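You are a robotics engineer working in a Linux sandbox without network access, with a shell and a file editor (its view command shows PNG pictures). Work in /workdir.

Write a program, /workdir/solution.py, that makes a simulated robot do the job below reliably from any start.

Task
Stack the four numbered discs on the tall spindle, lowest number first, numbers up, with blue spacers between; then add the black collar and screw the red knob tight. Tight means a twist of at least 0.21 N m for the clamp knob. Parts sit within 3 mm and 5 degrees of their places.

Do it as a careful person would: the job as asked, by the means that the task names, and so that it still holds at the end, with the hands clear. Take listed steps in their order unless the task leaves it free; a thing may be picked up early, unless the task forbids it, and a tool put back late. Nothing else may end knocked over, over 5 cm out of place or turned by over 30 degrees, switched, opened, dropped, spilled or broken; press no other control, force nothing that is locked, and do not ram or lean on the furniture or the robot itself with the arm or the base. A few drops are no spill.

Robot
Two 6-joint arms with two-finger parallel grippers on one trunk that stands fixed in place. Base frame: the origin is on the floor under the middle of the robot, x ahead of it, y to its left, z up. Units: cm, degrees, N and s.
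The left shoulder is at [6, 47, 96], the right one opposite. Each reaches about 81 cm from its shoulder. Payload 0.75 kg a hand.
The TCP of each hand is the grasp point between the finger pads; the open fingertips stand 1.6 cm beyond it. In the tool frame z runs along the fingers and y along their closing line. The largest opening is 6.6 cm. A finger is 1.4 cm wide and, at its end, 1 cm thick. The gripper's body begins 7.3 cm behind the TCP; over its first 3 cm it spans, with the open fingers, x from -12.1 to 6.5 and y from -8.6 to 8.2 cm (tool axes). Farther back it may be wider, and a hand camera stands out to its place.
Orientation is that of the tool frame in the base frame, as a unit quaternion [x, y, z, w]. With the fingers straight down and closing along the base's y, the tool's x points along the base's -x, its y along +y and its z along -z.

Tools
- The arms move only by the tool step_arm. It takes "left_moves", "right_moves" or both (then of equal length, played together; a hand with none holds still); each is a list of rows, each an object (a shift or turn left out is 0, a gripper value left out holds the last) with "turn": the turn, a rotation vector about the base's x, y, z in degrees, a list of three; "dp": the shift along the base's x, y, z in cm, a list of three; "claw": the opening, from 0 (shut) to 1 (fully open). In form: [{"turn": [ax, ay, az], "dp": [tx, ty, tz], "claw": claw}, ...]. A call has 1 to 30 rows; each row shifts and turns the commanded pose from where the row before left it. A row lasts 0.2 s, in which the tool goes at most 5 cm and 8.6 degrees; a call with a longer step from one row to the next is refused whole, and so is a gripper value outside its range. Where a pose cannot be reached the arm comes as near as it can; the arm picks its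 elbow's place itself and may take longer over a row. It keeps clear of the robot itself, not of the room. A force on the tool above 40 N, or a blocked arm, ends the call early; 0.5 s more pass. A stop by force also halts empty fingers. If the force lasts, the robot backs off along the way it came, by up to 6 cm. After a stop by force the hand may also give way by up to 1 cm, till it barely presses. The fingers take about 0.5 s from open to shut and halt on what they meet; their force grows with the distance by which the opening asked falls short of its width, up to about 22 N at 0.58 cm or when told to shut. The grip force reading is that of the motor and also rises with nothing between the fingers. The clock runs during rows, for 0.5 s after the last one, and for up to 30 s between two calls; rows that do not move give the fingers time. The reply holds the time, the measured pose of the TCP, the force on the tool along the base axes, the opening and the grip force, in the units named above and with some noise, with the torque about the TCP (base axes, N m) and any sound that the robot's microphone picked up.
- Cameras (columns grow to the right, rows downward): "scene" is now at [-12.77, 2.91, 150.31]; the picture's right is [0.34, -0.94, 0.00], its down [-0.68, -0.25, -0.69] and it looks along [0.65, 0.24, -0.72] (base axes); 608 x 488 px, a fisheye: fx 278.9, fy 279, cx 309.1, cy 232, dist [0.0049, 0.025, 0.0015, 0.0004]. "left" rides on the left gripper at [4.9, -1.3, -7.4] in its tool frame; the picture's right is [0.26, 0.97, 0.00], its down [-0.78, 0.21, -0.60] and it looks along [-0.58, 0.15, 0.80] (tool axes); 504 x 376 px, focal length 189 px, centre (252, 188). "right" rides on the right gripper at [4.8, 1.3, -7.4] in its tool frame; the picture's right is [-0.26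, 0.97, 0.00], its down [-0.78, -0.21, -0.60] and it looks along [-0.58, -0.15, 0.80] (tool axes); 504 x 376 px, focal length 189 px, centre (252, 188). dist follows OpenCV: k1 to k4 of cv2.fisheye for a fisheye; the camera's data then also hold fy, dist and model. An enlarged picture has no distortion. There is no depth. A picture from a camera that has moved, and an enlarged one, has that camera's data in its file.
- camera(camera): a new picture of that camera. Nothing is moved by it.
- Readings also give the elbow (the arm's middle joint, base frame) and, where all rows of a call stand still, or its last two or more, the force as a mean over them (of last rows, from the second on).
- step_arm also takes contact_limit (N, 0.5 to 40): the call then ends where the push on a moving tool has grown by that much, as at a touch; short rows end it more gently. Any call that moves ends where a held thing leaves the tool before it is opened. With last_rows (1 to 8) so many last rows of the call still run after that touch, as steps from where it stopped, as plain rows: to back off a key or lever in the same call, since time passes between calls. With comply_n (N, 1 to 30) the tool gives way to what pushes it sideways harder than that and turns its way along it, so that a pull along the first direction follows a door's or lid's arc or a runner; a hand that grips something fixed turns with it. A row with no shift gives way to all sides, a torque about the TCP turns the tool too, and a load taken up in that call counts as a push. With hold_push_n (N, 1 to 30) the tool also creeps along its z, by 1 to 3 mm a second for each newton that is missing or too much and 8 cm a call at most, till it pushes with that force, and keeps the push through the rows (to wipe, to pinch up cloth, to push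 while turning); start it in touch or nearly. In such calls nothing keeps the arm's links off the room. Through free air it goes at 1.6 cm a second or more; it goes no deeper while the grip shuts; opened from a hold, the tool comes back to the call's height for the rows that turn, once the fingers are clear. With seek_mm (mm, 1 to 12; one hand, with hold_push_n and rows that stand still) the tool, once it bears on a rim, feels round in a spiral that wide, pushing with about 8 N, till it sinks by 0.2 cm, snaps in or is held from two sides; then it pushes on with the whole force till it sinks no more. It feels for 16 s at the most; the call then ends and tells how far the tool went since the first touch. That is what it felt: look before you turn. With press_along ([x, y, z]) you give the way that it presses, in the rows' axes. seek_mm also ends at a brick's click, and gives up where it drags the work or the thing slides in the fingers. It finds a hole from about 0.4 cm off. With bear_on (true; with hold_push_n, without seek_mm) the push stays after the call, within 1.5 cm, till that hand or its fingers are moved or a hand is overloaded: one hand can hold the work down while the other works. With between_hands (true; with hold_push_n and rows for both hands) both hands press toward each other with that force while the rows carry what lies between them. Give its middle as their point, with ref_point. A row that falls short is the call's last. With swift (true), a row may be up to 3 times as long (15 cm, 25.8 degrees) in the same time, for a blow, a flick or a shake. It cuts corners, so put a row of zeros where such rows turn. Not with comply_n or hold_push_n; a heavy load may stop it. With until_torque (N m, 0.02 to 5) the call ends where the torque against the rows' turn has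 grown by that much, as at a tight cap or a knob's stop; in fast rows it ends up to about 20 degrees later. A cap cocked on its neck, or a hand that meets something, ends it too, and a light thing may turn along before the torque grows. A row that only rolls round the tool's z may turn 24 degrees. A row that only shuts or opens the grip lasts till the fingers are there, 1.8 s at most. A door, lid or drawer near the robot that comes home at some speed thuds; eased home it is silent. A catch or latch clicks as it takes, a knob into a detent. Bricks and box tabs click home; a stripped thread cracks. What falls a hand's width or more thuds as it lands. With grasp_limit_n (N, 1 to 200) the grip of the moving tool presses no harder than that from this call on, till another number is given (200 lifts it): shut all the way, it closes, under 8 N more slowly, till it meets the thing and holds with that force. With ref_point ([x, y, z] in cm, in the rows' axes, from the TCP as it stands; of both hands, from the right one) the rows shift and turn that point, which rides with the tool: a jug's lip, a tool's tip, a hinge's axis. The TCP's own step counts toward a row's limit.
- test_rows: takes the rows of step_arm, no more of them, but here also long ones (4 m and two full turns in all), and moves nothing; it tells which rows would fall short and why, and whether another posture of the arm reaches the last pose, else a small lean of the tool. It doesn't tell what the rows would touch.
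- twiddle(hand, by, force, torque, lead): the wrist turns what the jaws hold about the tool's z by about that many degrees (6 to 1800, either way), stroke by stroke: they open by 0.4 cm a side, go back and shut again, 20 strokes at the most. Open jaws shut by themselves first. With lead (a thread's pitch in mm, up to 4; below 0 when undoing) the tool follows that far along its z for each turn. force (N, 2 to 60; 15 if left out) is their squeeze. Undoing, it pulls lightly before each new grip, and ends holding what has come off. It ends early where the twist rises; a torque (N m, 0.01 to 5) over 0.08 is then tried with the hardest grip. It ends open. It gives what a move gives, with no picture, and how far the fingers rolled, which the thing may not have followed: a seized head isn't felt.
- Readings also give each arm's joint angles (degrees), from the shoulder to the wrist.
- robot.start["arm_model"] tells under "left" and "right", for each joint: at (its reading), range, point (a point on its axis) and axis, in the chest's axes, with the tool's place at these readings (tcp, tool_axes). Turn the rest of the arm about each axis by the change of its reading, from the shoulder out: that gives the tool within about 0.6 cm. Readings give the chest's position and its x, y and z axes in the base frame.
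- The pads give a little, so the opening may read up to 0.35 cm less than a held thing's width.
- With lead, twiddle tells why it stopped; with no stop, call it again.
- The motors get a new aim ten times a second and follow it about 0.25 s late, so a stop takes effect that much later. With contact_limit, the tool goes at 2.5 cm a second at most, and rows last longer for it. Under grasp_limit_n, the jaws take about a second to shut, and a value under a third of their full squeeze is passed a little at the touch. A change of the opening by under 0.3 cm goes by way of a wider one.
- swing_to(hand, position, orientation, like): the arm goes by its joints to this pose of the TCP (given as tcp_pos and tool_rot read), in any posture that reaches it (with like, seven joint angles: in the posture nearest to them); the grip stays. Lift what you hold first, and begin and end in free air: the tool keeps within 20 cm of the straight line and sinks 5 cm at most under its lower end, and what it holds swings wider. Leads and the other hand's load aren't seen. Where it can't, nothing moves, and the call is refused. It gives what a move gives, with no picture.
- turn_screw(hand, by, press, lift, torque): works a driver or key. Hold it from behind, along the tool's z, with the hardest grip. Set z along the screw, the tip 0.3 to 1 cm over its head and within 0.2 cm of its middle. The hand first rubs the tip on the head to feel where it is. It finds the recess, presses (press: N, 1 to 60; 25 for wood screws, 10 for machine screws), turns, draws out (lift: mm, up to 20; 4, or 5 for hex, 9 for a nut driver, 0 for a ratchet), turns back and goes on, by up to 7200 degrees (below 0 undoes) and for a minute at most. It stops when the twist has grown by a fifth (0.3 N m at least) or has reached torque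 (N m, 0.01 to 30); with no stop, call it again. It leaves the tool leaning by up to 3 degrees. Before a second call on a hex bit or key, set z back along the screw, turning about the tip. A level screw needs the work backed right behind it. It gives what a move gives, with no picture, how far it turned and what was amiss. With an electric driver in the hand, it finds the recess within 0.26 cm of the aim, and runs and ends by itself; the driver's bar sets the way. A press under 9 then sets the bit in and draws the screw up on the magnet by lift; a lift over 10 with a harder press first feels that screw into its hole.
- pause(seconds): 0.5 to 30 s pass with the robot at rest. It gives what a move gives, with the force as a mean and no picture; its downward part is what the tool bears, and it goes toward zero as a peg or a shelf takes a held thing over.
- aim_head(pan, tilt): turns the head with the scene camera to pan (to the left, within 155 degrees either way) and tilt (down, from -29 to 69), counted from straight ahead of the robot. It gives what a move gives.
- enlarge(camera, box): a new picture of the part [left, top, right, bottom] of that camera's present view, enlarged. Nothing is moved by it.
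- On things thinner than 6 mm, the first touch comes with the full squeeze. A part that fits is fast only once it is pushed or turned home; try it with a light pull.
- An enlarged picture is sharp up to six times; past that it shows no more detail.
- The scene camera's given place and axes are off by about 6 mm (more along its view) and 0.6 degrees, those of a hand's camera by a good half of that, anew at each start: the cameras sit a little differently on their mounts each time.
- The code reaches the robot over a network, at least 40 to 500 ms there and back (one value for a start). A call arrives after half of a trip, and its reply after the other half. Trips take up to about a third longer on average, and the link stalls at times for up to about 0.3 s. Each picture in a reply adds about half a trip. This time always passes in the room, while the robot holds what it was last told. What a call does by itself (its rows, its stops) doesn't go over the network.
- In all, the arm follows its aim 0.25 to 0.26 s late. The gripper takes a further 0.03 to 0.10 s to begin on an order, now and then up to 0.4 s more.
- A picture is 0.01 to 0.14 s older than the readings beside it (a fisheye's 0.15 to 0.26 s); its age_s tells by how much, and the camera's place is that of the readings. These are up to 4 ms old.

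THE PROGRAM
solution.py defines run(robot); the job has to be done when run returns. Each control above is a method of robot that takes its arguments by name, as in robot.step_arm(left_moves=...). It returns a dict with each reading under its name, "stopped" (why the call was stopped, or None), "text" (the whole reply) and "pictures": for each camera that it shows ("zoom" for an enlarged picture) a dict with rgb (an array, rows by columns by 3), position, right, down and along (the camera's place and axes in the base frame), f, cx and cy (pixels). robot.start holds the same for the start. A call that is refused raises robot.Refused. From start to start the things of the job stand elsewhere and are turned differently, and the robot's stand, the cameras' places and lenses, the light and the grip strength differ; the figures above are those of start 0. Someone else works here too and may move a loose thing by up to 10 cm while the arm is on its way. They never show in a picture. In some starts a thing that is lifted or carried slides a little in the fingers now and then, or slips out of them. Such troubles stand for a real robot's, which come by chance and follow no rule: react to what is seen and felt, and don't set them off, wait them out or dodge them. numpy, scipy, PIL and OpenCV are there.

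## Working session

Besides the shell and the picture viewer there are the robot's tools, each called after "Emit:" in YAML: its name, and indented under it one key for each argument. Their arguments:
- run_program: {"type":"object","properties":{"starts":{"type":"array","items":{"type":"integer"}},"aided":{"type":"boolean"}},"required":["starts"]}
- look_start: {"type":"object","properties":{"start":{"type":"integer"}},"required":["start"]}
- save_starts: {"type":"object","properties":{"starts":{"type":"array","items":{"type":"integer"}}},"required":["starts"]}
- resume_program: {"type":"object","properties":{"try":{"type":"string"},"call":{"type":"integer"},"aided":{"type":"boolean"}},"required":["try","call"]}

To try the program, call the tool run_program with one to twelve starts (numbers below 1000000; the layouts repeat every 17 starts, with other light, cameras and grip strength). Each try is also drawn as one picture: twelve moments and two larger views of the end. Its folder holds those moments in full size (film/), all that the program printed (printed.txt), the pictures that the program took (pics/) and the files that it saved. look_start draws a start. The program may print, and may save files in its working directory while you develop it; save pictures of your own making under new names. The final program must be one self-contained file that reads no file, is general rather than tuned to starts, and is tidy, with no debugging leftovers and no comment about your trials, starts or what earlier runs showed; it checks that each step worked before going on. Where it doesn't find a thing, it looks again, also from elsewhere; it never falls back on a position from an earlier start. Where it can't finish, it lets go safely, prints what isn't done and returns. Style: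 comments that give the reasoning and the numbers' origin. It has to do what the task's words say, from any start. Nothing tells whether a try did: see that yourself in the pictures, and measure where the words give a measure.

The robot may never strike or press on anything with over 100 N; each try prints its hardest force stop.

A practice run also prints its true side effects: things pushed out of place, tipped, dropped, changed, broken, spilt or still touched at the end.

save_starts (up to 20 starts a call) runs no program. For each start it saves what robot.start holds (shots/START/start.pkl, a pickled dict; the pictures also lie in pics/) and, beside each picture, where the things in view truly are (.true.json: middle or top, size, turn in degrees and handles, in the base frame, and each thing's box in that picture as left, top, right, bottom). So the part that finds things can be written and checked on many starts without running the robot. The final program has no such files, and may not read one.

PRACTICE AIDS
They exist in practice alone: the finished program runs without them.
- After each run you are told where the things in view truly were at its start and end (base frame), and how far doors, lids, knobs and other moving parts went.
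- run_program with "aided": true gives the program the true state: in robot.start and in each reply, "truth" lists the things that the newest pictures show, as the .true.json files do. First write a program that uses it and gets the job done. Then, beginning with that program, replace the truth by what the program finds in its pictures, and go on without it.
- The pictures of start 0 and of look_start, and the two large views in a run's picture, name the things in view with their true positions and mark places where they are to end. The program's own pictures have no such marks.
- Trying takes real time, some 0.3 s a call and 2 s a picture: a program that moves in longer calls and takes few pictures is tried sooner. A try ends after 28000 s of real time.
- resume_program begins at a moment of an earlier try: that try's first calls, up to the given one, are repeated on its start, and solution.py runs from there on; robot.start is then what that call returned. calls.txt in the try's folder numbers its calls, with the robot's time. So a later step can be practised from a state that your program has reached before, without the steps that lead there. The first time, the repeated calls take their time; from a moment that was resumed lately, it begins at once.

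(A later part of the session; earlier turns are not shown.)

```bash
cd /workdir
cut -c1-200 runs/009_start18/log.txt; echo; cut -c1-200 runs/009_start20/log.txt | sed 's/array//g' | awk 'NR<75 || NR>130'
```

```text
69 [ 1.07  0.38 -0.49 -3.13 -2.57  3.38  0.15 -0.1  -0.35  0.56 -0.1   0.06 -1.15  0.07 -0.06 -0.32 -0.28] [ 0.82  0.6  -0.21 -2.22  0.42  2.41  0.2  -0.12 -0.59 -0.27 -0.44 -0.03  0.16 -0.18 -0.02 -0
74 before right disc 21 est [41.8  -6.7  85.71] err (array([0.  , 0.  , 0.09]), 90) w 3.0 F [-15.5, -17.7, -5.0] 0.0
80 gripped right disc 21 est [41.78 -6.7  85.71] err None w 0.58 F [-2.7, -3.8, -0.1] 33.4
83 lifted right disc 21 est [41.62 -6.8  92.68] err (array([ 0.08, -0.  ,  0.12]), 89) w 0.58 F [-13.9, -15.9, -8.5] 33.1
89 above right disc 21 est [ 32.64 -20.51 101.03] err (array([-0.14,  0.11, -0.03]), 1) w 0.58 F [1.7, 0.1, 8.6] 33.5
95 hover right disc 21 est [ 32.91 -20.69  95.9 ] err (array([-0.21,  0.19, -0.  ]), 0) w 0.58 F [-0.6, -2.6, 3.0] 32.9
99 hover2 right disc 21 est [ 32.78 -20.6   95.75] err (array([0.02, 0.  , 0.05]), 1) w 0.58 F [-5.4, -2.9, 1.5] 33.1
101 down 0.1 None [ 0.02 -0.02  0.22] [-6.8, -1.7, 7.8] 0.58
102 down -0.2 None [ 0.01 -0.    0.16] [-4.4, -2.0, 8.7] 0.58
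103 down -0.5 None [0.02 0.02 0.3 ] [-1.9, -2.0, 4.7] 0.58
105 down -0.9 None [0.07 0.08 0.22] [-5.4, -3.7, 9.1] 0.58
105 on right disc 21 est [ 32.86 -20.5   94.95] err (array([ 0.04, -0.  ,  0.05]), 0) w 0.58 F [-5.4, -3.7, 9.1] 32.8
108 low None [0.02 0.15 0.13] [-5.9, -2.1, 11.0]
108 low right disc 21 est [ 32.81 -20.42  89.97] err (array([-0.01,  0.02,  0.03]), 1) w 0.58 F [-5.9, -2.1, 11.0] 33.0
112 opened right disc 21 est [ 32.91 -20.44  89.69] err (array([-0.11, -0.06, -3.49]), 13) w 6.61 F [-3.1, -0.3, 3.6] 0.2
113 placed right disc 21 est [ 32.8  -20.58  88.  ] err (array([ 0.  ,  0.08, -1.8 ]), 13) w 6.61 F [5.7, 6.5, 6.0] 0.0
115 spacer 0 2.5259777065334372 [ 29.14   2.48 121.69   3.64  58.59  -3.45] 0.8373411280314749 [ 41.97   5.18  94.65   3.57  82.84 -95.41]
119 Traceback (most recent call last):
  File "solution.py", line 1009, in run
    j.disc(d); j.part(first('spacer' if d.number<24 else 'collar'))
               ~~~~~~^^^^^^^^^^^^^^^^^^^^^^^^^^^^^^^^^^^^^^^^^^^^^^
  File "solution.py", line 959, in part
    self.pick(arm, thing, get, 2 * RADIUS[thing.kind] + 1.6)
    ~~~~~~~~~^^^^^^^^^^^^^^^^^^^^^^^^^^^^^^^^^^^^^^^^^^^^^^^
  File "solution.py", line 842, in pick
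    self.room.travel(arm, way.q)
    ~~~~~~~~~~~~~~~~^^^^^^^^^^^^
  File "solution.py", line 618, in travel
    arm.swing(q)
    ~~~~~~~~~^^^
  File "solution.py", line 420, in swing
    raise Trouble(f"the {self.name} arm was stopped on its way: {reply['stopped']}")
<run_path>.Trouble: the right arm was stopped on its way: stopped (right hand): the force on the tool passed its limit at 40 N (the readings are from after the stop); the commanded pose is now the mea


76 [ 1.21  0.08 -0.   -4.31 -1.39 -1.7   0.42  0.11 -0.29  0.3   0.14 -0.02 -0.52  0.34 -0.01 -0.48 -0.18] [-0.25  0.05  0.15  1.34 -0.14  1.46 -0.04  0.44 -0.18 -0.16  0.13 -0.05  0.14  0.16  0.05 -0
81 before right disc 21 est [51.8  -1.7  85.71] err (([ 0.  , -0.  ,  0.09]), 90) w 2.98 F [-18.3, -12.2, -2.0] 0.1
86 gripped right disc 21 est [51.89 -1.7  85.71] err None w 0.56 F [16.8, 10.7, 1.1] 32.7
89 lifted right disc 21 est [51.83 -2.73 93.23] err (([-0.03,  0.03,  0.07]), 90) w 0.56 F [-1.1, -0.5, -8.5] 33.2
94 above right disc 21 est [ 42.79 -15.58  99.85] err (([-0.09, -0.02,  0.05]), 1) w 0.56 F [2.2, 1.6, 3.0] 32.8
100 hover right disc 21 est [ 42.68 -15.6   95.9 ] err (([-0.08,  0.  ,  0.  ]), 0) w 0.56 F [7.0, 1.6, -7.8] 33.3
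105 hover2 right disc 21 est [ 42.77 -15.57  95.83] err (([ 0.03, -0.03,  0.07]), 0) w 0.56 F [3.7, 2.9, -7.9] 32.7
107 down 0.1 None [-0.02  0.02 -0.14] [-4.3, 0.1, 4.5] 0.56
108 down -0.2 None [ 0.01  0.01 -0.08] [-0.9, 0.6, 2.9] 0.56
109 down -0.5 None [-0.02  0.   -0.05] [5.0, 0.6, 3.6] 0.56
111 down -0.9 None [0.01 0.02 0.01] [-11.2, 0.2, 2.5] 0.56
111 on right disc 21 est [ 42.8  -15.56  94.68] err (([-0.  , -0.04,  0.02]), 0) w 0.56 F [-11.2, 0.2, 2.5] 32.8
114 low None [-0.01  0.07 -0.02] [-6.0, -0.5, 2.6]
114 low right disc 21 est [ 42.78 -15.52  89.75] err (([-0.08,  0.02,  0.05]), 0) w 0.56 F [-6.0, -0.5, 2.6] 33.4
118 opened right disc 21 est [ 42.71 -15.58  89.68] err (([ 0.09,  0.08, -3.48]), 13) w 6.59 F [-9.9, -1.5, 4.6] 0.1
120 placed right disc 21 est [ 42.8  -15.58  88.  ] err (([ 0.  , -0.02, -2.2 ]), 0) w 6.59 F [-9.8, 0.9, 3.7] 0.1
122 spacer 0 3.0673140329067388 [ 32.49  14.85 104.     4.88  62.35 -69.88] 0.8373411280314598 [ 38.33  25.9   64.13   4.8   91.12 -48.76]
127 before right spacer est [ 38.5 -24.5  80.9] err (([0., 0., 0.]), 0) w 4.8 F [-9.5, -5.7, 0.8] 0.0
132 gripped right spacer est [ 38.62 -24.47  80.9 ] err None w 3.04 F [-5.8, -4.4, 1.7] 33.3
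134 lifted right spacer est [ 38.57 -24.59  86.8 ] err (([ 0.03, -0.01,  0.  ]), 0) w 3.04 F [-1.8, -0.8, -8.5] 33.2
138 above right spacer est [ 42.8  -15.63  99.11] err (([-0.  ,  0.13, -0.01]), 0) w 3.04 F [-13.9, -10.8, -7.0] 33.1
142 hover right spacer est [ 42.82 -15.57  96.63] err (([-0.02, -0.03, -0.03]), 0) w 3.04 F [15.5, 12.2, 2.5] 33.2
142 hover2 right spacer est [ 42.8 -15.6  96.6] err (([0., 0., 0.]), 0) w 3.04 F [15.5, 12.2, 2.5] 33.2
145 down 0.1 None [-0.16 -0.01 -0.16] [3.4, 2.7, 4.6] 3.04
146 down -0.2 None [-0.03  0.11  0.08] [-7.1, -5.7, -0.4] 3.04
147 down -0.5 None [-0.1   0.04  0.07] [2.1, 2.1, 4.7] 3.04
149 down -0.9 None [-0.05  0.1   0.02] [2.6, 2.0, 4.3] 3.04
149 on right spacer est [ 42.75 -15.48  95.32] err (([ 0.05, -0.02, -0.02]), 0) w 3.04 F [2.6, 2.0, 4.3] 32.6
153 low None [-0.02  0.08 -0.05] [2.1, 1.9, 5.0]
156 placed right spacer est [ 42.8  -15.58  88.  ] err (([ 0.  ,  0.08, -1.  ]), 0) w 4.83 F [-2.7, -0.6, -6.8] 0.1
165 before left disc 22 est [39.8  11.8  85.71] err (([0.  , 0.  , 0.09]), 90) w 2.98 F [-11.6, 12.6, -3.5] 0.2
169 gripped left disc 22 est [39.83 11.8  85.71] err None w 0.6 F [1.6, -2.0, 7.5] 32.5
172 lifted left disc 22 est [39.91 11.8  93.55] err (([-0.01, -0.  ,  0.15]), 90) w 0.6 F [-0.9, 0.0, -8.3] 33.0
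175 offered left disc 22 est [ 32.95   0.11 107.65] err (([-0.05,  0.09,  0.05]), 90) w 0.6 F [1.4, -0.2, 4.4] 33.1
180 taking right disc 22 est [ 32.95   0.11 107.65] err (([-0.05,  0.09, -0.15]), 90) w 3.04 F [-8.4, -7.4, -5.6] 0.0
190 taken right disc 22 est [ 33.04   0.1  107.58] err (([-0.04,  0.1 , -0.28]), 90) w 0.55 F [-1.5, -1.7, 0.3] 33.5
195 above right disc 22 est [ 42.71 -15.56  99.85] err (([-0.21,  0.26,  0.15]), 1) w 0.55 F [-10.5, -1.0, 1.2] 33.3
199 hover right disc 22 est [ 42.76 -15.58  95.98] err (([-0.26,  0.28,  0.02]), 0) w 0.54 F [9.7, 1.6, -2.6] 33.2
202 hover2 right disc 22 est [ 42.82 -15.57  95.94] err (([-0.02, -0.03,  0.06]), 0) w 0.54 F [1.1, 0.0, 0.2] 32.8
204 down 0.1 None [ 0.    0.03 -0.13] [-7.6, -0.8, 3.9] 0.54
205 down -0.2 None [ 0.01  0.01 -0.08] [0.5, 0.7, 3.2] 0.54
206 down -0.5 None [ 0.   -0.01 -0.04] [-1.7, -1.3, 2.1] 0.54
208 down -0.9 None [ 0.02  0.01 -0.12] [-10.7, 0.1, 2.4] 0.54
208 on right disc 22 est [ 42.82 -15.57  94.55] err (([-0.02, -0.03,  0.05]), 1) w 0.54 F [-10.7, 0.1, 2.4] 33.4
211 low None [ 0.05  0.07 -0.05] [-5.2, -0.5, 4.2]
211 low right disc 22 est [ 42.86 -15.51  89.73] err (([-0.06,  0.01,  0.07]), 0) w 0.54 F [-5.2, -0.5, 4.2] 33.2
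214 opened right disc 22 est [ 42.89 -15.56  89.61] err (([-0.09, -0.04, -1.41]), 0) w 4.25 F [-4.5, -0.5, 2.7] 0.0
217 placed right disc 22 est [ 42.8  -15.58  88.  ] err (([ 0.  , -0.02,  0.2 ]), 0) w 4.25 F [-10.8, 0.6, 6.7] 0.1
219 spacer 0 6.428094902721714 [ 19.29   5.78 117.22   4.92  58.32 141.86] 1.3695023109728857 [ 38.33  25.9   64.13   4.8   91.12 131.24]
224 before right spacer est [ 37.4 -34.6  80.9] err (([0., 0., 0.]), 0) w 4.78 F [12.2, 2.4, -1.4] 0.0
231 gripped right spacer est [ 37.44 -34.62  80.9 ] err None w 3.04 F [5.7, 2.0, 0.7] 32.8
233 lifted right spacer est [ 37.34 -34.68  87.16] err (([-0.04, -0.02,  0.04]), 1) w 3.04 F [-0.6, -0.3, -7.9] 33.3
237 above right spacer est [ 42.71 -15.57  99.05] err (([-0.01,  0.07, -0.05]), 0) w 3.04 F [-13.7, -10.9, -5.4] 33.3
243 hover right spacer est [ 42.76 -15.52  96.59] err (([-0.06,  0.02,  0.01]), 0) w 3.04 F [2.2, 0.9, -5.2] 33.2
248 hover2 right spacer est [ 42.78 -15.54  96.53] err (([ 0.02, -0.06, -0.03]), 0) w 3.04 F [-14.1, -11.1, -4.4] 32.8
250 down 0.1 None [-0.06  0.02  0.04] [5.8, 4.7, 3.0] 3.04
252 down -0.2 None [-0.05  0.03 -0.12] [2.9, 2.0, 4.9] 3.04
253 down -0.5 None [-0.03  0.02 -0.03] [2.0, 2.3, 5.3] 3.04
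254 down -0.9 None [-0.    0.04 -0.27] [-4.9, -4.9, -0.7] 3.04
254 on right spacer est [ 42.79 -15.54  95.03] err (([ 0.01,  0.04, -0.03]), 0) w 3.04 F [-4.9, -4.9, -0.7] 32.5
258 low None [-0.04  0.04  0.14] [3.3, 2.2, 8.6]
261 placed right spacer est [ 42.8  -15.58  88.  ] err (([ 0.  ,  0.08, -1.  ]), 0) w 4.83 F [-0.6, -1.2, -7.7] 0.0
268 before right disc 23 est [39.8  -1.7  85.71] err (([ 0.  , -0.  ,  0.09]), 90) w 3.05 F [-10.9, -13.8, -3.0] 0.1
276 gripped right disc 23 est [39.79 -1.7  85.71] err None w 0.58 F [-3.1, -4.9, 2.0] 33.2
279 lifted right disc 23 est [39.76 -1.9  93.58] err (([ 0.04, -0.  ,  0.02]), 90) w 0.58 F [-16.5, -19.4, -7.4] 32.5
284 above right disc 23 est [ 42.81 -15.66 100.37] err (([-0.11, -0.04, -0.07]), 0) w 0.58 F [3.1, 1.4, 2.1] 33.2
290 hover right disc 23 est [ 42.83 -15.58  95.99] err (([-0.13,  0.08,  0.01]), 0) w 0.58 F [3.1, 0.6, 2.3] 32.6
295 hover2 right disc 23 est [ 42.78 -15.61  96.07] err (([-0.08,  0.01,  0.03]), 0) w 0.58 F [11.9, 1.6, -7.4] 33.2
297 down 0.1 None [-0.05 -0.02  0.01] [1.4, 0.1, 1.8] 0.58
298 down -0.2 None [-0.05 -0.03  0.17] [-4.2, 0.8, 5.0] 0.58
300 down -0.5 None [0.06 0.01 0.05] [-11.0, -2.4, 2.0] 0.58
301 down -0.9 None [ 0.04  0.02 -0.07] [-3.7, 0.0, 2.6] 0.58
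301 on right disc 23 est [ 42.84 -15.56  94.63] err (([-0.04, -0.04, -0.03]), 0) w 0.58 F [-3.7, 0.0, 2.6] 33.5
304 low None [0.12 0.12 0.01] [-11.8, -2.1, 4.2]
491 down 0.1 None [0.01 0.06 0.26] [5.7, 7.9, 3.5] 3.07
493 down -0.2 None [0.03 0.04 0.17] [1.8, 3.4, 7.8] 3.07
494 down -0.5 None [-0.01  0.05  0.42] [9.8, 13.0, 2.9] 3.07
496 down -0.9 None [-0.06  0.12  0.52] [-2.9, 0.6, 11.1] 3.07
496 on right knob est [ 42.74 -15.46  95.97] err (([ 0.06, -0.04,  0.03]), 0) w 3.07 F [-2.9, 0.6, 11.1] 33.4
549 time_s: 549.1
left_tcp_pos: [18.0, 46.97, 110.38]
left_tool_rot: [-0.002, 0.996, -0.003, 0.089]
left_contact_force: [0.6, 0.7, -0.2]
left_moment: [-0.06, 0.01, -0.01]
left_width: 2.95
left_gripper_force: 0.1
left_joint angles: [-0.7, -51.1, 0.0, 120.4, 0.5, 100.5, -0.3]
left_elbow: [-13.53, 46.77, 119.43]
right_tcp_pos: [42.1, -16.01, 96.9]
right_tool_rot: [0.842, 0.495, 0.088, 0.196]
right_contact_force: [-4.9, -3.6, -1.2]
right_moment: [0.01, -0.16, 0.03]
right_width: 3.11
right_gripper_force: 15.4
right_joint angles: [50.8, 22.5, 0.0, 79.9, -25.5, 77.1, 175.6]
right_elbow: [16.49, -34.12, 121.49]
chest position: [0.0, 0.0, 95.99]
chest axes: [[1.0, 0.0, 0.0001], [0.0, 1.0, 0.0], [-0.0001, 0.0, 1.0]]
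head pan, tilt: [-3.1, 51.9]
fingers rolled: 300.0
strokes: 7
stopped: the arm has no room for the strokes
```

View /workdir/runs/009_start20/film.png

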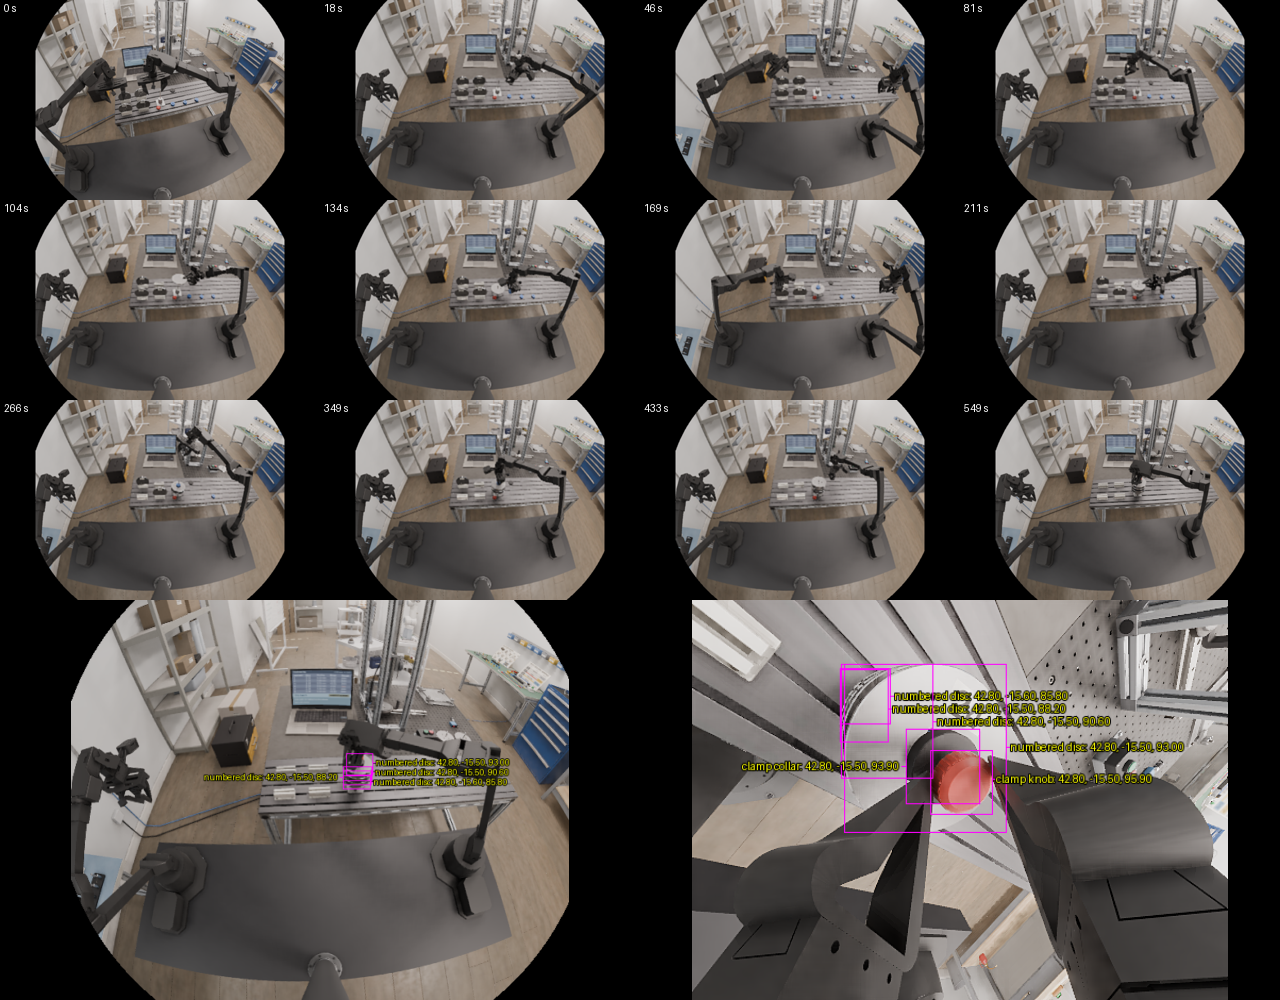

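```bash
cd /workdir && ls && cat build.sh && wc -l src/*.py && cat src/a_geom.py
```

```text
__pycache__
an1.pkl
an1.py
an2.py
an3.pkl
an3.py
an4.pkl
an4.py
an4b.pkl
an5.py
an6.py
base_exp.py
build.sh
cal0.py
dev.py
kin.py
lib.py
loc.py
mont.py
pics
runs
shots
solution.py
src
start0
t.py
tab.py
#!/bin/bash
# build.sh [extra dev files]: solution.py = src/[a-h]_*.py + extras
cd /workdir; cat src/[a-h]_*.py "$@" > solution.py; python3 -m py_compile solution.py && wc -l solution.py
  192 src/a_geom.py
  231 src/b_arm.py
  206 src/c_room.py
  134 src/d_see.py
  208 src/e_job.py
   39 src/x1.py
   27 src/x2.py
   42 src/x3.py
 1079 total
import collections
import copy
import itertools

import cv2
import numpy as np
from scipy.optimize import least_squares
from scipy.spatial.distance import cdist
from scipy.spatial.transform import Rotation

X, Y, Z = np.eye(3)
RANDOM = np.random.default_rng(0)


class Trouble(Exception):
    """A step did not work; the text says which."""


def unit(v):
    v = np.asarray(v, float)
    return v / np.linalg.norm(v, axis=-1, keepdims=True)


def rot(degrees):
    """Matrix (or matrices) of a rotation vector."""
    return Rotation.from_rotvec(degrees, degrees=True).as_matrix()


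def rotvec(R):
    return Rotation.from_matrix(R).as_rotvec(degrees=True)


def heading(degrees):
    return np.array([np.cos(np.radians(degrees)), np.sin(np.radians(degrees)), 0.0])


def frame(z, y):
    """Tool axes from the fingers' direction and the closing line."""
    z = unit(z)
    x = unit(np.cross(y, z))
    return np.column_stack([x, np.cross(z, x), z])


def segment(a, b, n):
    """Points and tangents of a straight edge."""
    return np.linspace(a, b, n), np.tile(unit(np.subtract(b, a)), (n, 1))


def circle(centre, axis, radius, n=60):
    """Points and tangents of a circular edge, anticlockwise about its axis."""
    u = unit(np.cross(axis, [0.6, 0.7, 0.1]))
    a = np.linspace(0, 2 * np.pi, n, endpoint=False)[:, None]
    out = np.cos(a) * u + np.sin(a) * np.cross(axis, u)
    return centre + radius * out, np.cross(axis, out)


def join(*edges):
    return tuple(np.concatenate(part) for part in zip(*edges))


def sample(image, uv):
    """Picture values at any array of places; NaN outside the picture."""
    if not uv.size:
        return np.zeros(uv.shape[:-1] + image.shape[2:])
    places = np.clip(uv, -9, 9999).reshape(-1, uv.shape[-2], 2).astype(np.float32)
    out = cv2.remap(image, places, None, cv2.INTER_LINEAR, borderMode=cv2.BORDER_CONSTANT, borderValue=(np.nan,) * 3)
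    return out.reshape(uv.shape[:-1] + image.shape[2:])


def grid(*axes):
    return np.stack(np.meshgrid(*axes), -1).reshape(-1, len(axes))


class View:
    """A pinhole picture with its camera's pose (R: columns right, down, along)."""

    def __init__(self, picture):
        self.rgb = np.asarray(picture["rgb"])[..., :3].astype(np.float32)
        self.C = np.array(picture["position"], float)
        self.R = Rotation.from_matrix(np.column_stack([picture[k] for k in ("right", "down", "along")])).as_matrix()
        self.f = picture["f"]
        self.centre = np.array([picture["cx"], picture["cy"]]) - 0.5    # pixel indices count from a pixel's middle
        # The logarithm makes contrast independent of exposure; the offset keeps the grain in black areas down.
        self.tone = self.whole = np.log(cv2.GaussianBlur(self.rgb.mean(2), (0, 0), 0.8) + 20)

    def but(self, **changes):
        other = copy.copy(self)
        other.__dict__.update(changes)
        return other

    def moved(self, by):
        """The same picture, its camera turned about itself (by[:3]) and shifted (by[3:])."""
        return self.but(R=rot(by[:3]) @ self.R, C=self.C + by[3:])

    def project(self, points):
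        q = (points - self.C) @ self.R
        return self.centre + self.f * q[..., :2] / np.maximum(q[..., 2:], 1e-3)

    def ray(self, uv):
        d = (np.asarray(uv, float) - self.centre) / self.f
        return unit(d @ self.R[:, :2].T + self.R[:, 2])

    def hit(self, uv, level, axis=2):
        """Where the rays through uv meet the plane with that coordinate."""
        d = self.ray(uv)
        return self.C + d * ((level - self.C[axis]) / d[..., axis:axis + 1])

    def scale(self, point):
        """Pixels to a centimetre at that point."""
        return self.f / max((point - self.C) @ self.R[:, 2], 3)

    def without(self, bodies):
        """The picture with convex bodies, each given by points on it, blanked out."""
        mask = np.zeros(self.tone.shape, np.uint8)
        for points in bodies:
            points = points[(points - self.C) @ self.R[:, 2] > 0.3]
            if len(points) > 2:
                cv2.fillConvexPoly(mask, cv2.convexHull(np.clip(self.project(points), -3e4, 3e4).astype(np.int32)), 1)
        return self.but(tone=np.where(mask, np.float32(np.nan), self.tone))

    def shows(self, points):
        return np.isfinite(sample(self.tone, self.project(points)))

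    def normals(self, points, tangents):
        """Places of edge points and the unit normals there (to the tangent's right as the picture is seen)."""
        uv = self.project(points)
        t = self.project(points + 0.01 * tangents) - uv
        return uv, t[..., ::-1] * [-1, 1] / (np.linalg.norm(t, axis=-1, keepdims=True) + 1e-9)

    def contrast(self, points, tangents, width):
        """Rise in tone across edges, over that many pixels to each side."""
        uv, n = self.normals(points, tangents)
        return np.nan_to_num(sample(self.tone, uv + width * n) - sample(self.tone, uv - width * n))

    def edges(self, points, tangents, reach, sign=0):
        """The best edge within reach (pixels) across each point: its place, its normal and whether there is one."""
        uv, n = self.normals(points, tangents)
        t = np.arange(-reach - 1.5, reach + 1.6, 0.5)
        line = uv[:, None] + t[:, None] * n[:, None]
        along = n[:, None, ::-1] * [1, -1]
        profile = sum(sample(self.tone, line + k * along) for k in (-1.5, 0, 1.5)) / 3
        slope = profile[:, 4:] - profile[:, :-4]
        sign = np.broadcast_to(sign, len(uv))[:, None]
        slope = np.where(sign == 0, np.abs(slope), slope * sign)
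        peak = (slope[:, 1:-1] >= slope[:, :-2]) & (slope[:, 1:-1] > slope[:, 2:])
        slope = np.nan_to_num(slope)
        # Among clear edges the nearer one wins: strength counts by its root only.
        merit = peak * np.sqrt(np.clip(slope[:, 1:-1], 0, None)) * np.exp(-0.7 * (t[3:-3] / reach) ** 2)
        i, row = merit.argmax(1), np.arange(len(uv))
        a, b, c = slope[row, i], slope[row, i + 1], slope[row, i + 2]
        offset = t[i + 3] + 0.25 * (a - c) / np.minimum(a - 2 * b + c, -1e-9)
        found = (merit.max(1) > 0) & (b > 0.03)
        return uv + np.where(found, offset, 0)[:, None] * n, n, found


def search(scores, spread, tries=3000):
    """Best offset by rounds of random tries, one round a scoring function; spread is the root of their covariance."""
    z = 1.2 * RANDOM.normal(size=(3 * tries, len(spread)))
    for score in scores:
        best = z[np.argsort(0.5 * (z * z).sum(1) - score(z @ spread.T))[:tries // 40]]
        # Differences between good tries are steps of the right size along the right directions.
        a, b, c = best[RANDOM.integers(len(best), size=(3, tries))]
        z = np.vstack([best, a + RANDOM.uniform(0, 0.6, (tries, 1)) * (b - c)])
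    return spread @ best[0]


Fit = collections.namedtuple("Fit", "x covariance hits")


def fit_edges(model, spread, reaches, start=None, noise=0.4):
    """Fit offsets so that modelled edges fall on those in the pictures.

    model(x) lists (view, points, tangents, sign of the contrast or 0). spread is the root of the offsets' covariance.
    The covariance returned is that of the edges alone; hits counts, for each curve, the points that lie on an edge.
    """
    z = np.zeros(len(spread)) if start is None else np.linalg.solve(spread, start)
    for reach in reaches:
        seen = [view.edges(points, tangents, reach, sign) for view, points, tangents, sign in model(spread @ z)]

        def misses(z):
            return [((curve[0].project(curve[1]) - uv) * n).sum(1)[found]
                    for curve, (uv, n, found) in zip(model(spread @ z), seen)]

        def residuals(z):
            r = np.concatenate(misses(z)) / max(noise, reach / 5)
            # Cauchy's loss, so that wrong edges lose their pull; the prior stays quadratic.
            return np.r_[z, np.sign(r) * np.sqrt(np.log1p(r * r))]

        result = least_squares(residuals, z, max_nfev=12)
        z, slopes = result.x, result.jac[len(z):]
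    covariance = spread @ np.linalg.inv(slopes.T @ slopes + 1e-4 * np.eye(len(z))) @ spread.T
    return Fit(spread @ z, covariance, np.array([np.sum(np.abs(m) < 2.5 * noise) for m in misses(z)]))
```

```bash
cd /workdir && cat src/b_arm.py
```

```text
# ---------------------------------------------------------------- arms

# Link lengths, the upper arm's kink and the joint ranges are those of robot.start["arm_model"]. The ranges are drawn
# in a little, and the elbow stays 9 degrees short of straight, where the arm would lose a direction.
UPPER, KINK, FORE, HAND = 30.585, 11.23, 30.0, 20.0
LOW = np.array([-170, -98, 20, -170, -100, -170])
HIGH = np.array([170, 68, 172, 170, 121, 170])
OPEN = 6.6

# What the readings do not know, with its likely size: the zero of each joint (degrees; the stated 2 to 6 lie mostly in
# the wrist), the camera's place (cm) and turn (degrees) on the tool, and the shift (cm) and tilt (degrees) of the arm's
# base against the table. Camera poses follow this model to within FLEX (turn in degrees, place in cm).
ERRORS = np.array([1, 0.6, 0.6, 3, 2.5, 3] + [0.4] * 3 + [0.35] * 3 + [1.0, 0.8, 0.15] + [0.35] * 2)
FLEX = np.array([0.08] * 3 + [0.04] * 3)


def about(axis, degrees):
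    """Rotation about a coordinate axis (quicker than rot)."""
    c, s = np.cos(np.radians(degrees)), np.sin(np.radians(degrees))
    if axis == "x":
        return np.array([[1, 0, 0], [0, c, -s], [0, s, c]])
    return np.array([[c, 0, s], [0, 1, 0], [-s, 0, c]] if axis == "y" else [[c, -s, 0], [s, c, 0], [0, 0, 1]])


class Link:
    """The robot, with its latest readings."""

    def __init__(self, robot):
        self.robot, self.last = robot, dict(robot.start)

    def call(self, name, **arguments):
        reply = getattr(self.robot, name)(**arguments)
        self.last.update(reply)
        return reply


class Arm:
    """One arm, commanded by true poses. Postures (q) are joint angles as they are read."""

    def __init__(self, link, name):
        self.link, self.name, self.side = link, name, 1 if name == "left" else -1
        self.shoulder = np.array([6.0, 47.0 * self.side, 96.0])
        self.errors = np.zeros(len(ERRORS))
        self.doubt = np.diag(ERRORS ** 2)   # their covariance
        self.sightings = []
        self.aim = self.read()              # the commanded pose, which the robot does not report
        self.way = np.zeros(6)              # which way each joint was last driven
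        self.learnt = np.zeros((2, 6))      # lag beyond the friction model, for either way
        self.load = np.zeros((0, 4))        # spheres round what is held, in tool axes

    def read(self, reply=None):
        last = reply or self.link.last
        return np.array(last[self.name + "_tcp_pos"]), Rotation.from_quat(last[self.name + "_tool_rot"]).as_matrix()

    def true(self, q, errors=None):
        """TCP, tool axes and elbow as they truly lie in that posture."""
        errors = self.errors if errors is None else errors
        p, R, elbow = self.forward(q + errors[:6])
        tilt, base = self.base(errors)
        return base + tilt @ p, tilt @ R, base + tilt @ elbow

    def base(self, errors):
        tilt = about("x", errors[15]) @ about("y", errors[16])
        return tilt, self.shoulder + errors[12:15] - tilt @ self.shoulder

    def pose(self):
        return self.true(self.joints())[:2]

    def width(self):
        return self.link.last[self.name + "_width"]

    def joints(self):
        """Joint angles, refined from the tool's pose, which is reported more finely than they are."""
        coarse = np.delete(self.link.last[self.name + "_joint angles"], 2)
        fine = [q for q in self.inverse(*self.read()) if np.abs(q - coarse).max() < 1.5]
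        return fine[0] if fine else coarse

    def forward(self, q):
        """TCP, tool axes and elbow as the readings would give them."""
        m = -self.side
        base = about("z", m * q[0])
        elbow = self.shoulder + UPPER * (base @ about("y", q[1] + KINK))[:, 2]
        fore = base @ about("y", q[1] + q[2])
        R = fore @ about("z", m * q[3]) @ about("y", q[4]) @ about("z", m * q[5])
        return elbow + FORE * fore[:, 2] + HAND * R[:, 2], R, elbow

    def inverse(self, p, R):
        """Both wrist postures, elbow up, for a pose in the readings' frame."""
        m = -self.side
        w = p - HAND * R[:, 2] - self.shoulder
        d = np.linalg.norm(w)
        if not 5 < d < UPPER + FORE:
            return []
        waist = np.degrees(np.arctan2(w[1], w[0]))
        lift = np.degrees(np.arccos(w[2] / d) - np.arccos((UPPER ** 2 + d * d - FORE ** 2) / (2 * UPPER * d))) - KINK
        bend = np.degrees(np.arccos((d * d - UPPER ** 2 - FORE ** 2) / (2 * UPPER * FORE))) + KINK
        M = (about("z", waist) @ about("y", lift + bend)).T @ R
        a, b, c = np.degrees([np.arctan2(M[1, 2], M[0, 2]), np.arccos(np.clip(M[2, 2], -1, 1)),
                              np.arctan2(M[2, 1], -M[2, 0])])
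        return [(np.array([m * waist, lift, bend, m * a + k, s * b, m * c + k]) + 180) % 360 - 180
                for k, s in ((0, 1), (180, -1))]

    def postures(self, p, R, slack=0):
        """The postures within the joints' ranges for a true pose."""
        tilt, base = self.base(self.errors)
        options = [(q - self.errors[:6] + 180) % 360 - 180 for q in self.inverse((p - base) @ tilt, tilt.T @ R)]
        return [q for q in options if np.all(q > LOW - slack) and np.all(q < HIGH + slack)]

    def line(self, q, p, R, step, slack=0, before=()):
        """Postures along a straight move from q to a true pose, step cm apart; None if the arm cannot follow it."""
        p0, R0, _ = self.true(q)
        turn = rotvec(R @ R0.T)
        n = int(np.ceil(max(np.linalg.norm(p - p0) / step, np.linalg.norm(turn) / (2.5 * step), 1)))
        path = [*before, q]
        for k in range(1, n + 1):
            options = [q for q in self.postures(p0 + (p - p0) * k / n, rot(turn * k / n) @ R0, slack)
                       if np.abs(q - path[-1]).max() < 10 + 10 * step]
            if not options:
                return None
            path.append(options[0])
        return path

    def camera(self, q, given, errors=None):
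        """True place and axes of the hand's camera, from those that the readings give for it in posture q."""
        errors = self.errors if errors is None else errors
        p0, R0, _ = self.forward(q)
        p, R, _ = self.true(q, errors)
        return p + R @ (R0.T @ (given[0] - p0) + errors[6:9]), R @ rot(errors[9:12]) @ R0.T @ given[1]

    def camera_offset(self, q, given, C, R, errors):
        """Turn and shift from a camera pose to that which these errors would give."""
        place, axes = self.camera(q, given, errors)
        return np.r_[rotvec(axes @ R.T), place - C]

    def camera_spread(self, q, given):
        """Root of the covariance of the camera's pose."""
        C, R = self.camera(q, given)
        J = np.column_stack([self.camera_offset(q, given, C, R, self.errors + 0.01 * e) / 0.01
                             for e in np.eye(len(ERRORS))])
        return np.linalg.cholesky(J @ self.doubt @ J.T + 4 * np.diag(FLEX ** 2))

    def calibrate(self, q, given, C, R, covariance):
        """Add a camera pose that was measured against the table, and fit the errors to all of them."""
        self.sightings.append((q, given, C, R, np.linalg.inv(np.linalg.cholesky(covariance + np.diag(FLEX ** 2)))))

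        def residuals(errors):
            r = np.concatenate([weight @ self.camera_offset(*seen, errors) for *seen, weight in self.sightings])
            return np.r_[errors / ERRORS, 2 * np.sign(r) * np.sqrt(np.log1p(r * r / 4))]

        result = least_squares(residuals, self.errors, x_scale=ERRORS)
        self.errors, self.doubt = result.x, np.linalg.inv(result.jac.T @ result.jac)

    def lag(self, q, way):
        """Command minus angle at which each joint just moves that way (0: the middle of its dead band).

        Measured by ramping each joint to and fro. The shoulder's and elbow's friction grows with the weight they
        bear, and nearly cancels their sag on the way down.
        """
        p, R, elbow = self.forward(q)
        reach = np.linalg.norm((p - 0.5 * HAND * R[:, 2] - self.shoulder)[:2])
        minus = np.array([-0.17, -0.45 - 0.042 * reach, -0.87, -0.15, -0.15, -0.2]) + self.learnt[0]
        plus = np.array([0.17, -0.1, 0.15, 0.2, 0.25, 0.2]) + self.learnt[1]
        return (plus + minus) / 2 + way * (plus - minus) / 2

    def learn(self, before, target):
        """Put part of what a joint missed its target by into its lag, if it did move."""
        now = self.joints()
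        for j in range(6):
            if self.way[j] * (now[j] - before[j]) > 0.3:
                side = int(self.way[j] > 0)
                self.learnt[side, j] = np.clip(self.learnt[side, j] + 0.35 * (target[j] - now[j]), -0.6, 0.6)

    def play(self, rows, **options):
        """Run rows; a stop leaves the command unknown, so it is then taken to be in the dead band's middle."""
        for k in range(0, len(rows), 30):
            reply = self.link.call("step_arm", **{self.name + "_moves": rows[k:k + 30]}, **options)
            if reply["stopped"]:
                self.forget_aim()
                return reply["stopped"]
        return None

    def forget_aim(self):
        q = self.joints()
        self.way = np.zeros(6)
        self.aim = self.forward(q + self.lag(q, self.way))[:2]

    def row(self, q):
        p, R, _ = self.forward(q + self.lag(q, self.way))
        row = {"dp": (p - self.aim[0]).tolist(), "turn": rotvec(R @ self.aim[1].T).tolist()}
        self.aim = p, R
        return row

    def glide(self, p, R, step=1.0, free=True):
        """Straight to a true pose at step cm a row, each joint led by its lag. Returns why it stopped, if it did."""
        path = self.line(self.joints(), p, R, step, slack=4)
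        if path is None:
            raise Trouble(f"the {self.name} arm cannot reach that far")
        rows, n = [], len(path) - 1
        for a, b in zip(path, path[1:]):
            # A joint with next to nothing to do rests mid-band, where the command's scatter cannot move it.
            self.way = np.sign(b - a) * (np.abs(b - a) * n > [0.02, 0.03, 0.04, 0.06, 0.06, 0.15])
            rows.append(self.row(b))
        stopped = self.play(rows)
        if free and not stopped:
            self.learn(path[0], path[-1])
        return stopped

    def settle(self, p, R, within=0.1, tries=5):
        """Repeat a move until the readings are there; the scatter of a single one is about a millimetre."""
        for _ in range(tries):
            now, axes = self.pose()
            if np.linalg.norm(now - p) < within and np.linalg.norm(rotvec(R @ axes.T)) < 0.3 + 4 * within:
                return
            if self.glide(p, R):
                raise Trouble(f"the {self.name} hand met something")

    def swing(self, q):
        """By the joints to a posture. This command is absolute, so it also makes the aim known again."""
        self.way = np.sign(q - self.joints())
        p, R, _ = self.forward(q + self.lag(q, self.way))
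        reply = self.link.call("swing_to", hand=self.name, position=p.tolist(),
                               orientation=Rotation.from_matrix(R).as_quat().tolist(), like=np.insert(q, 2, 0).tolist())
        self.aim = p, R
        if reply["stopped"]:
            self.forget_aim()
            raise Trouble(f"the {self.name} arm was stopped on its way: {reply['stopped']}")

    def grip(self, width, **options):
        return self.play([{"claw": float(np.clip(width / OPEN, 0, 1))}, {}], **options)
```

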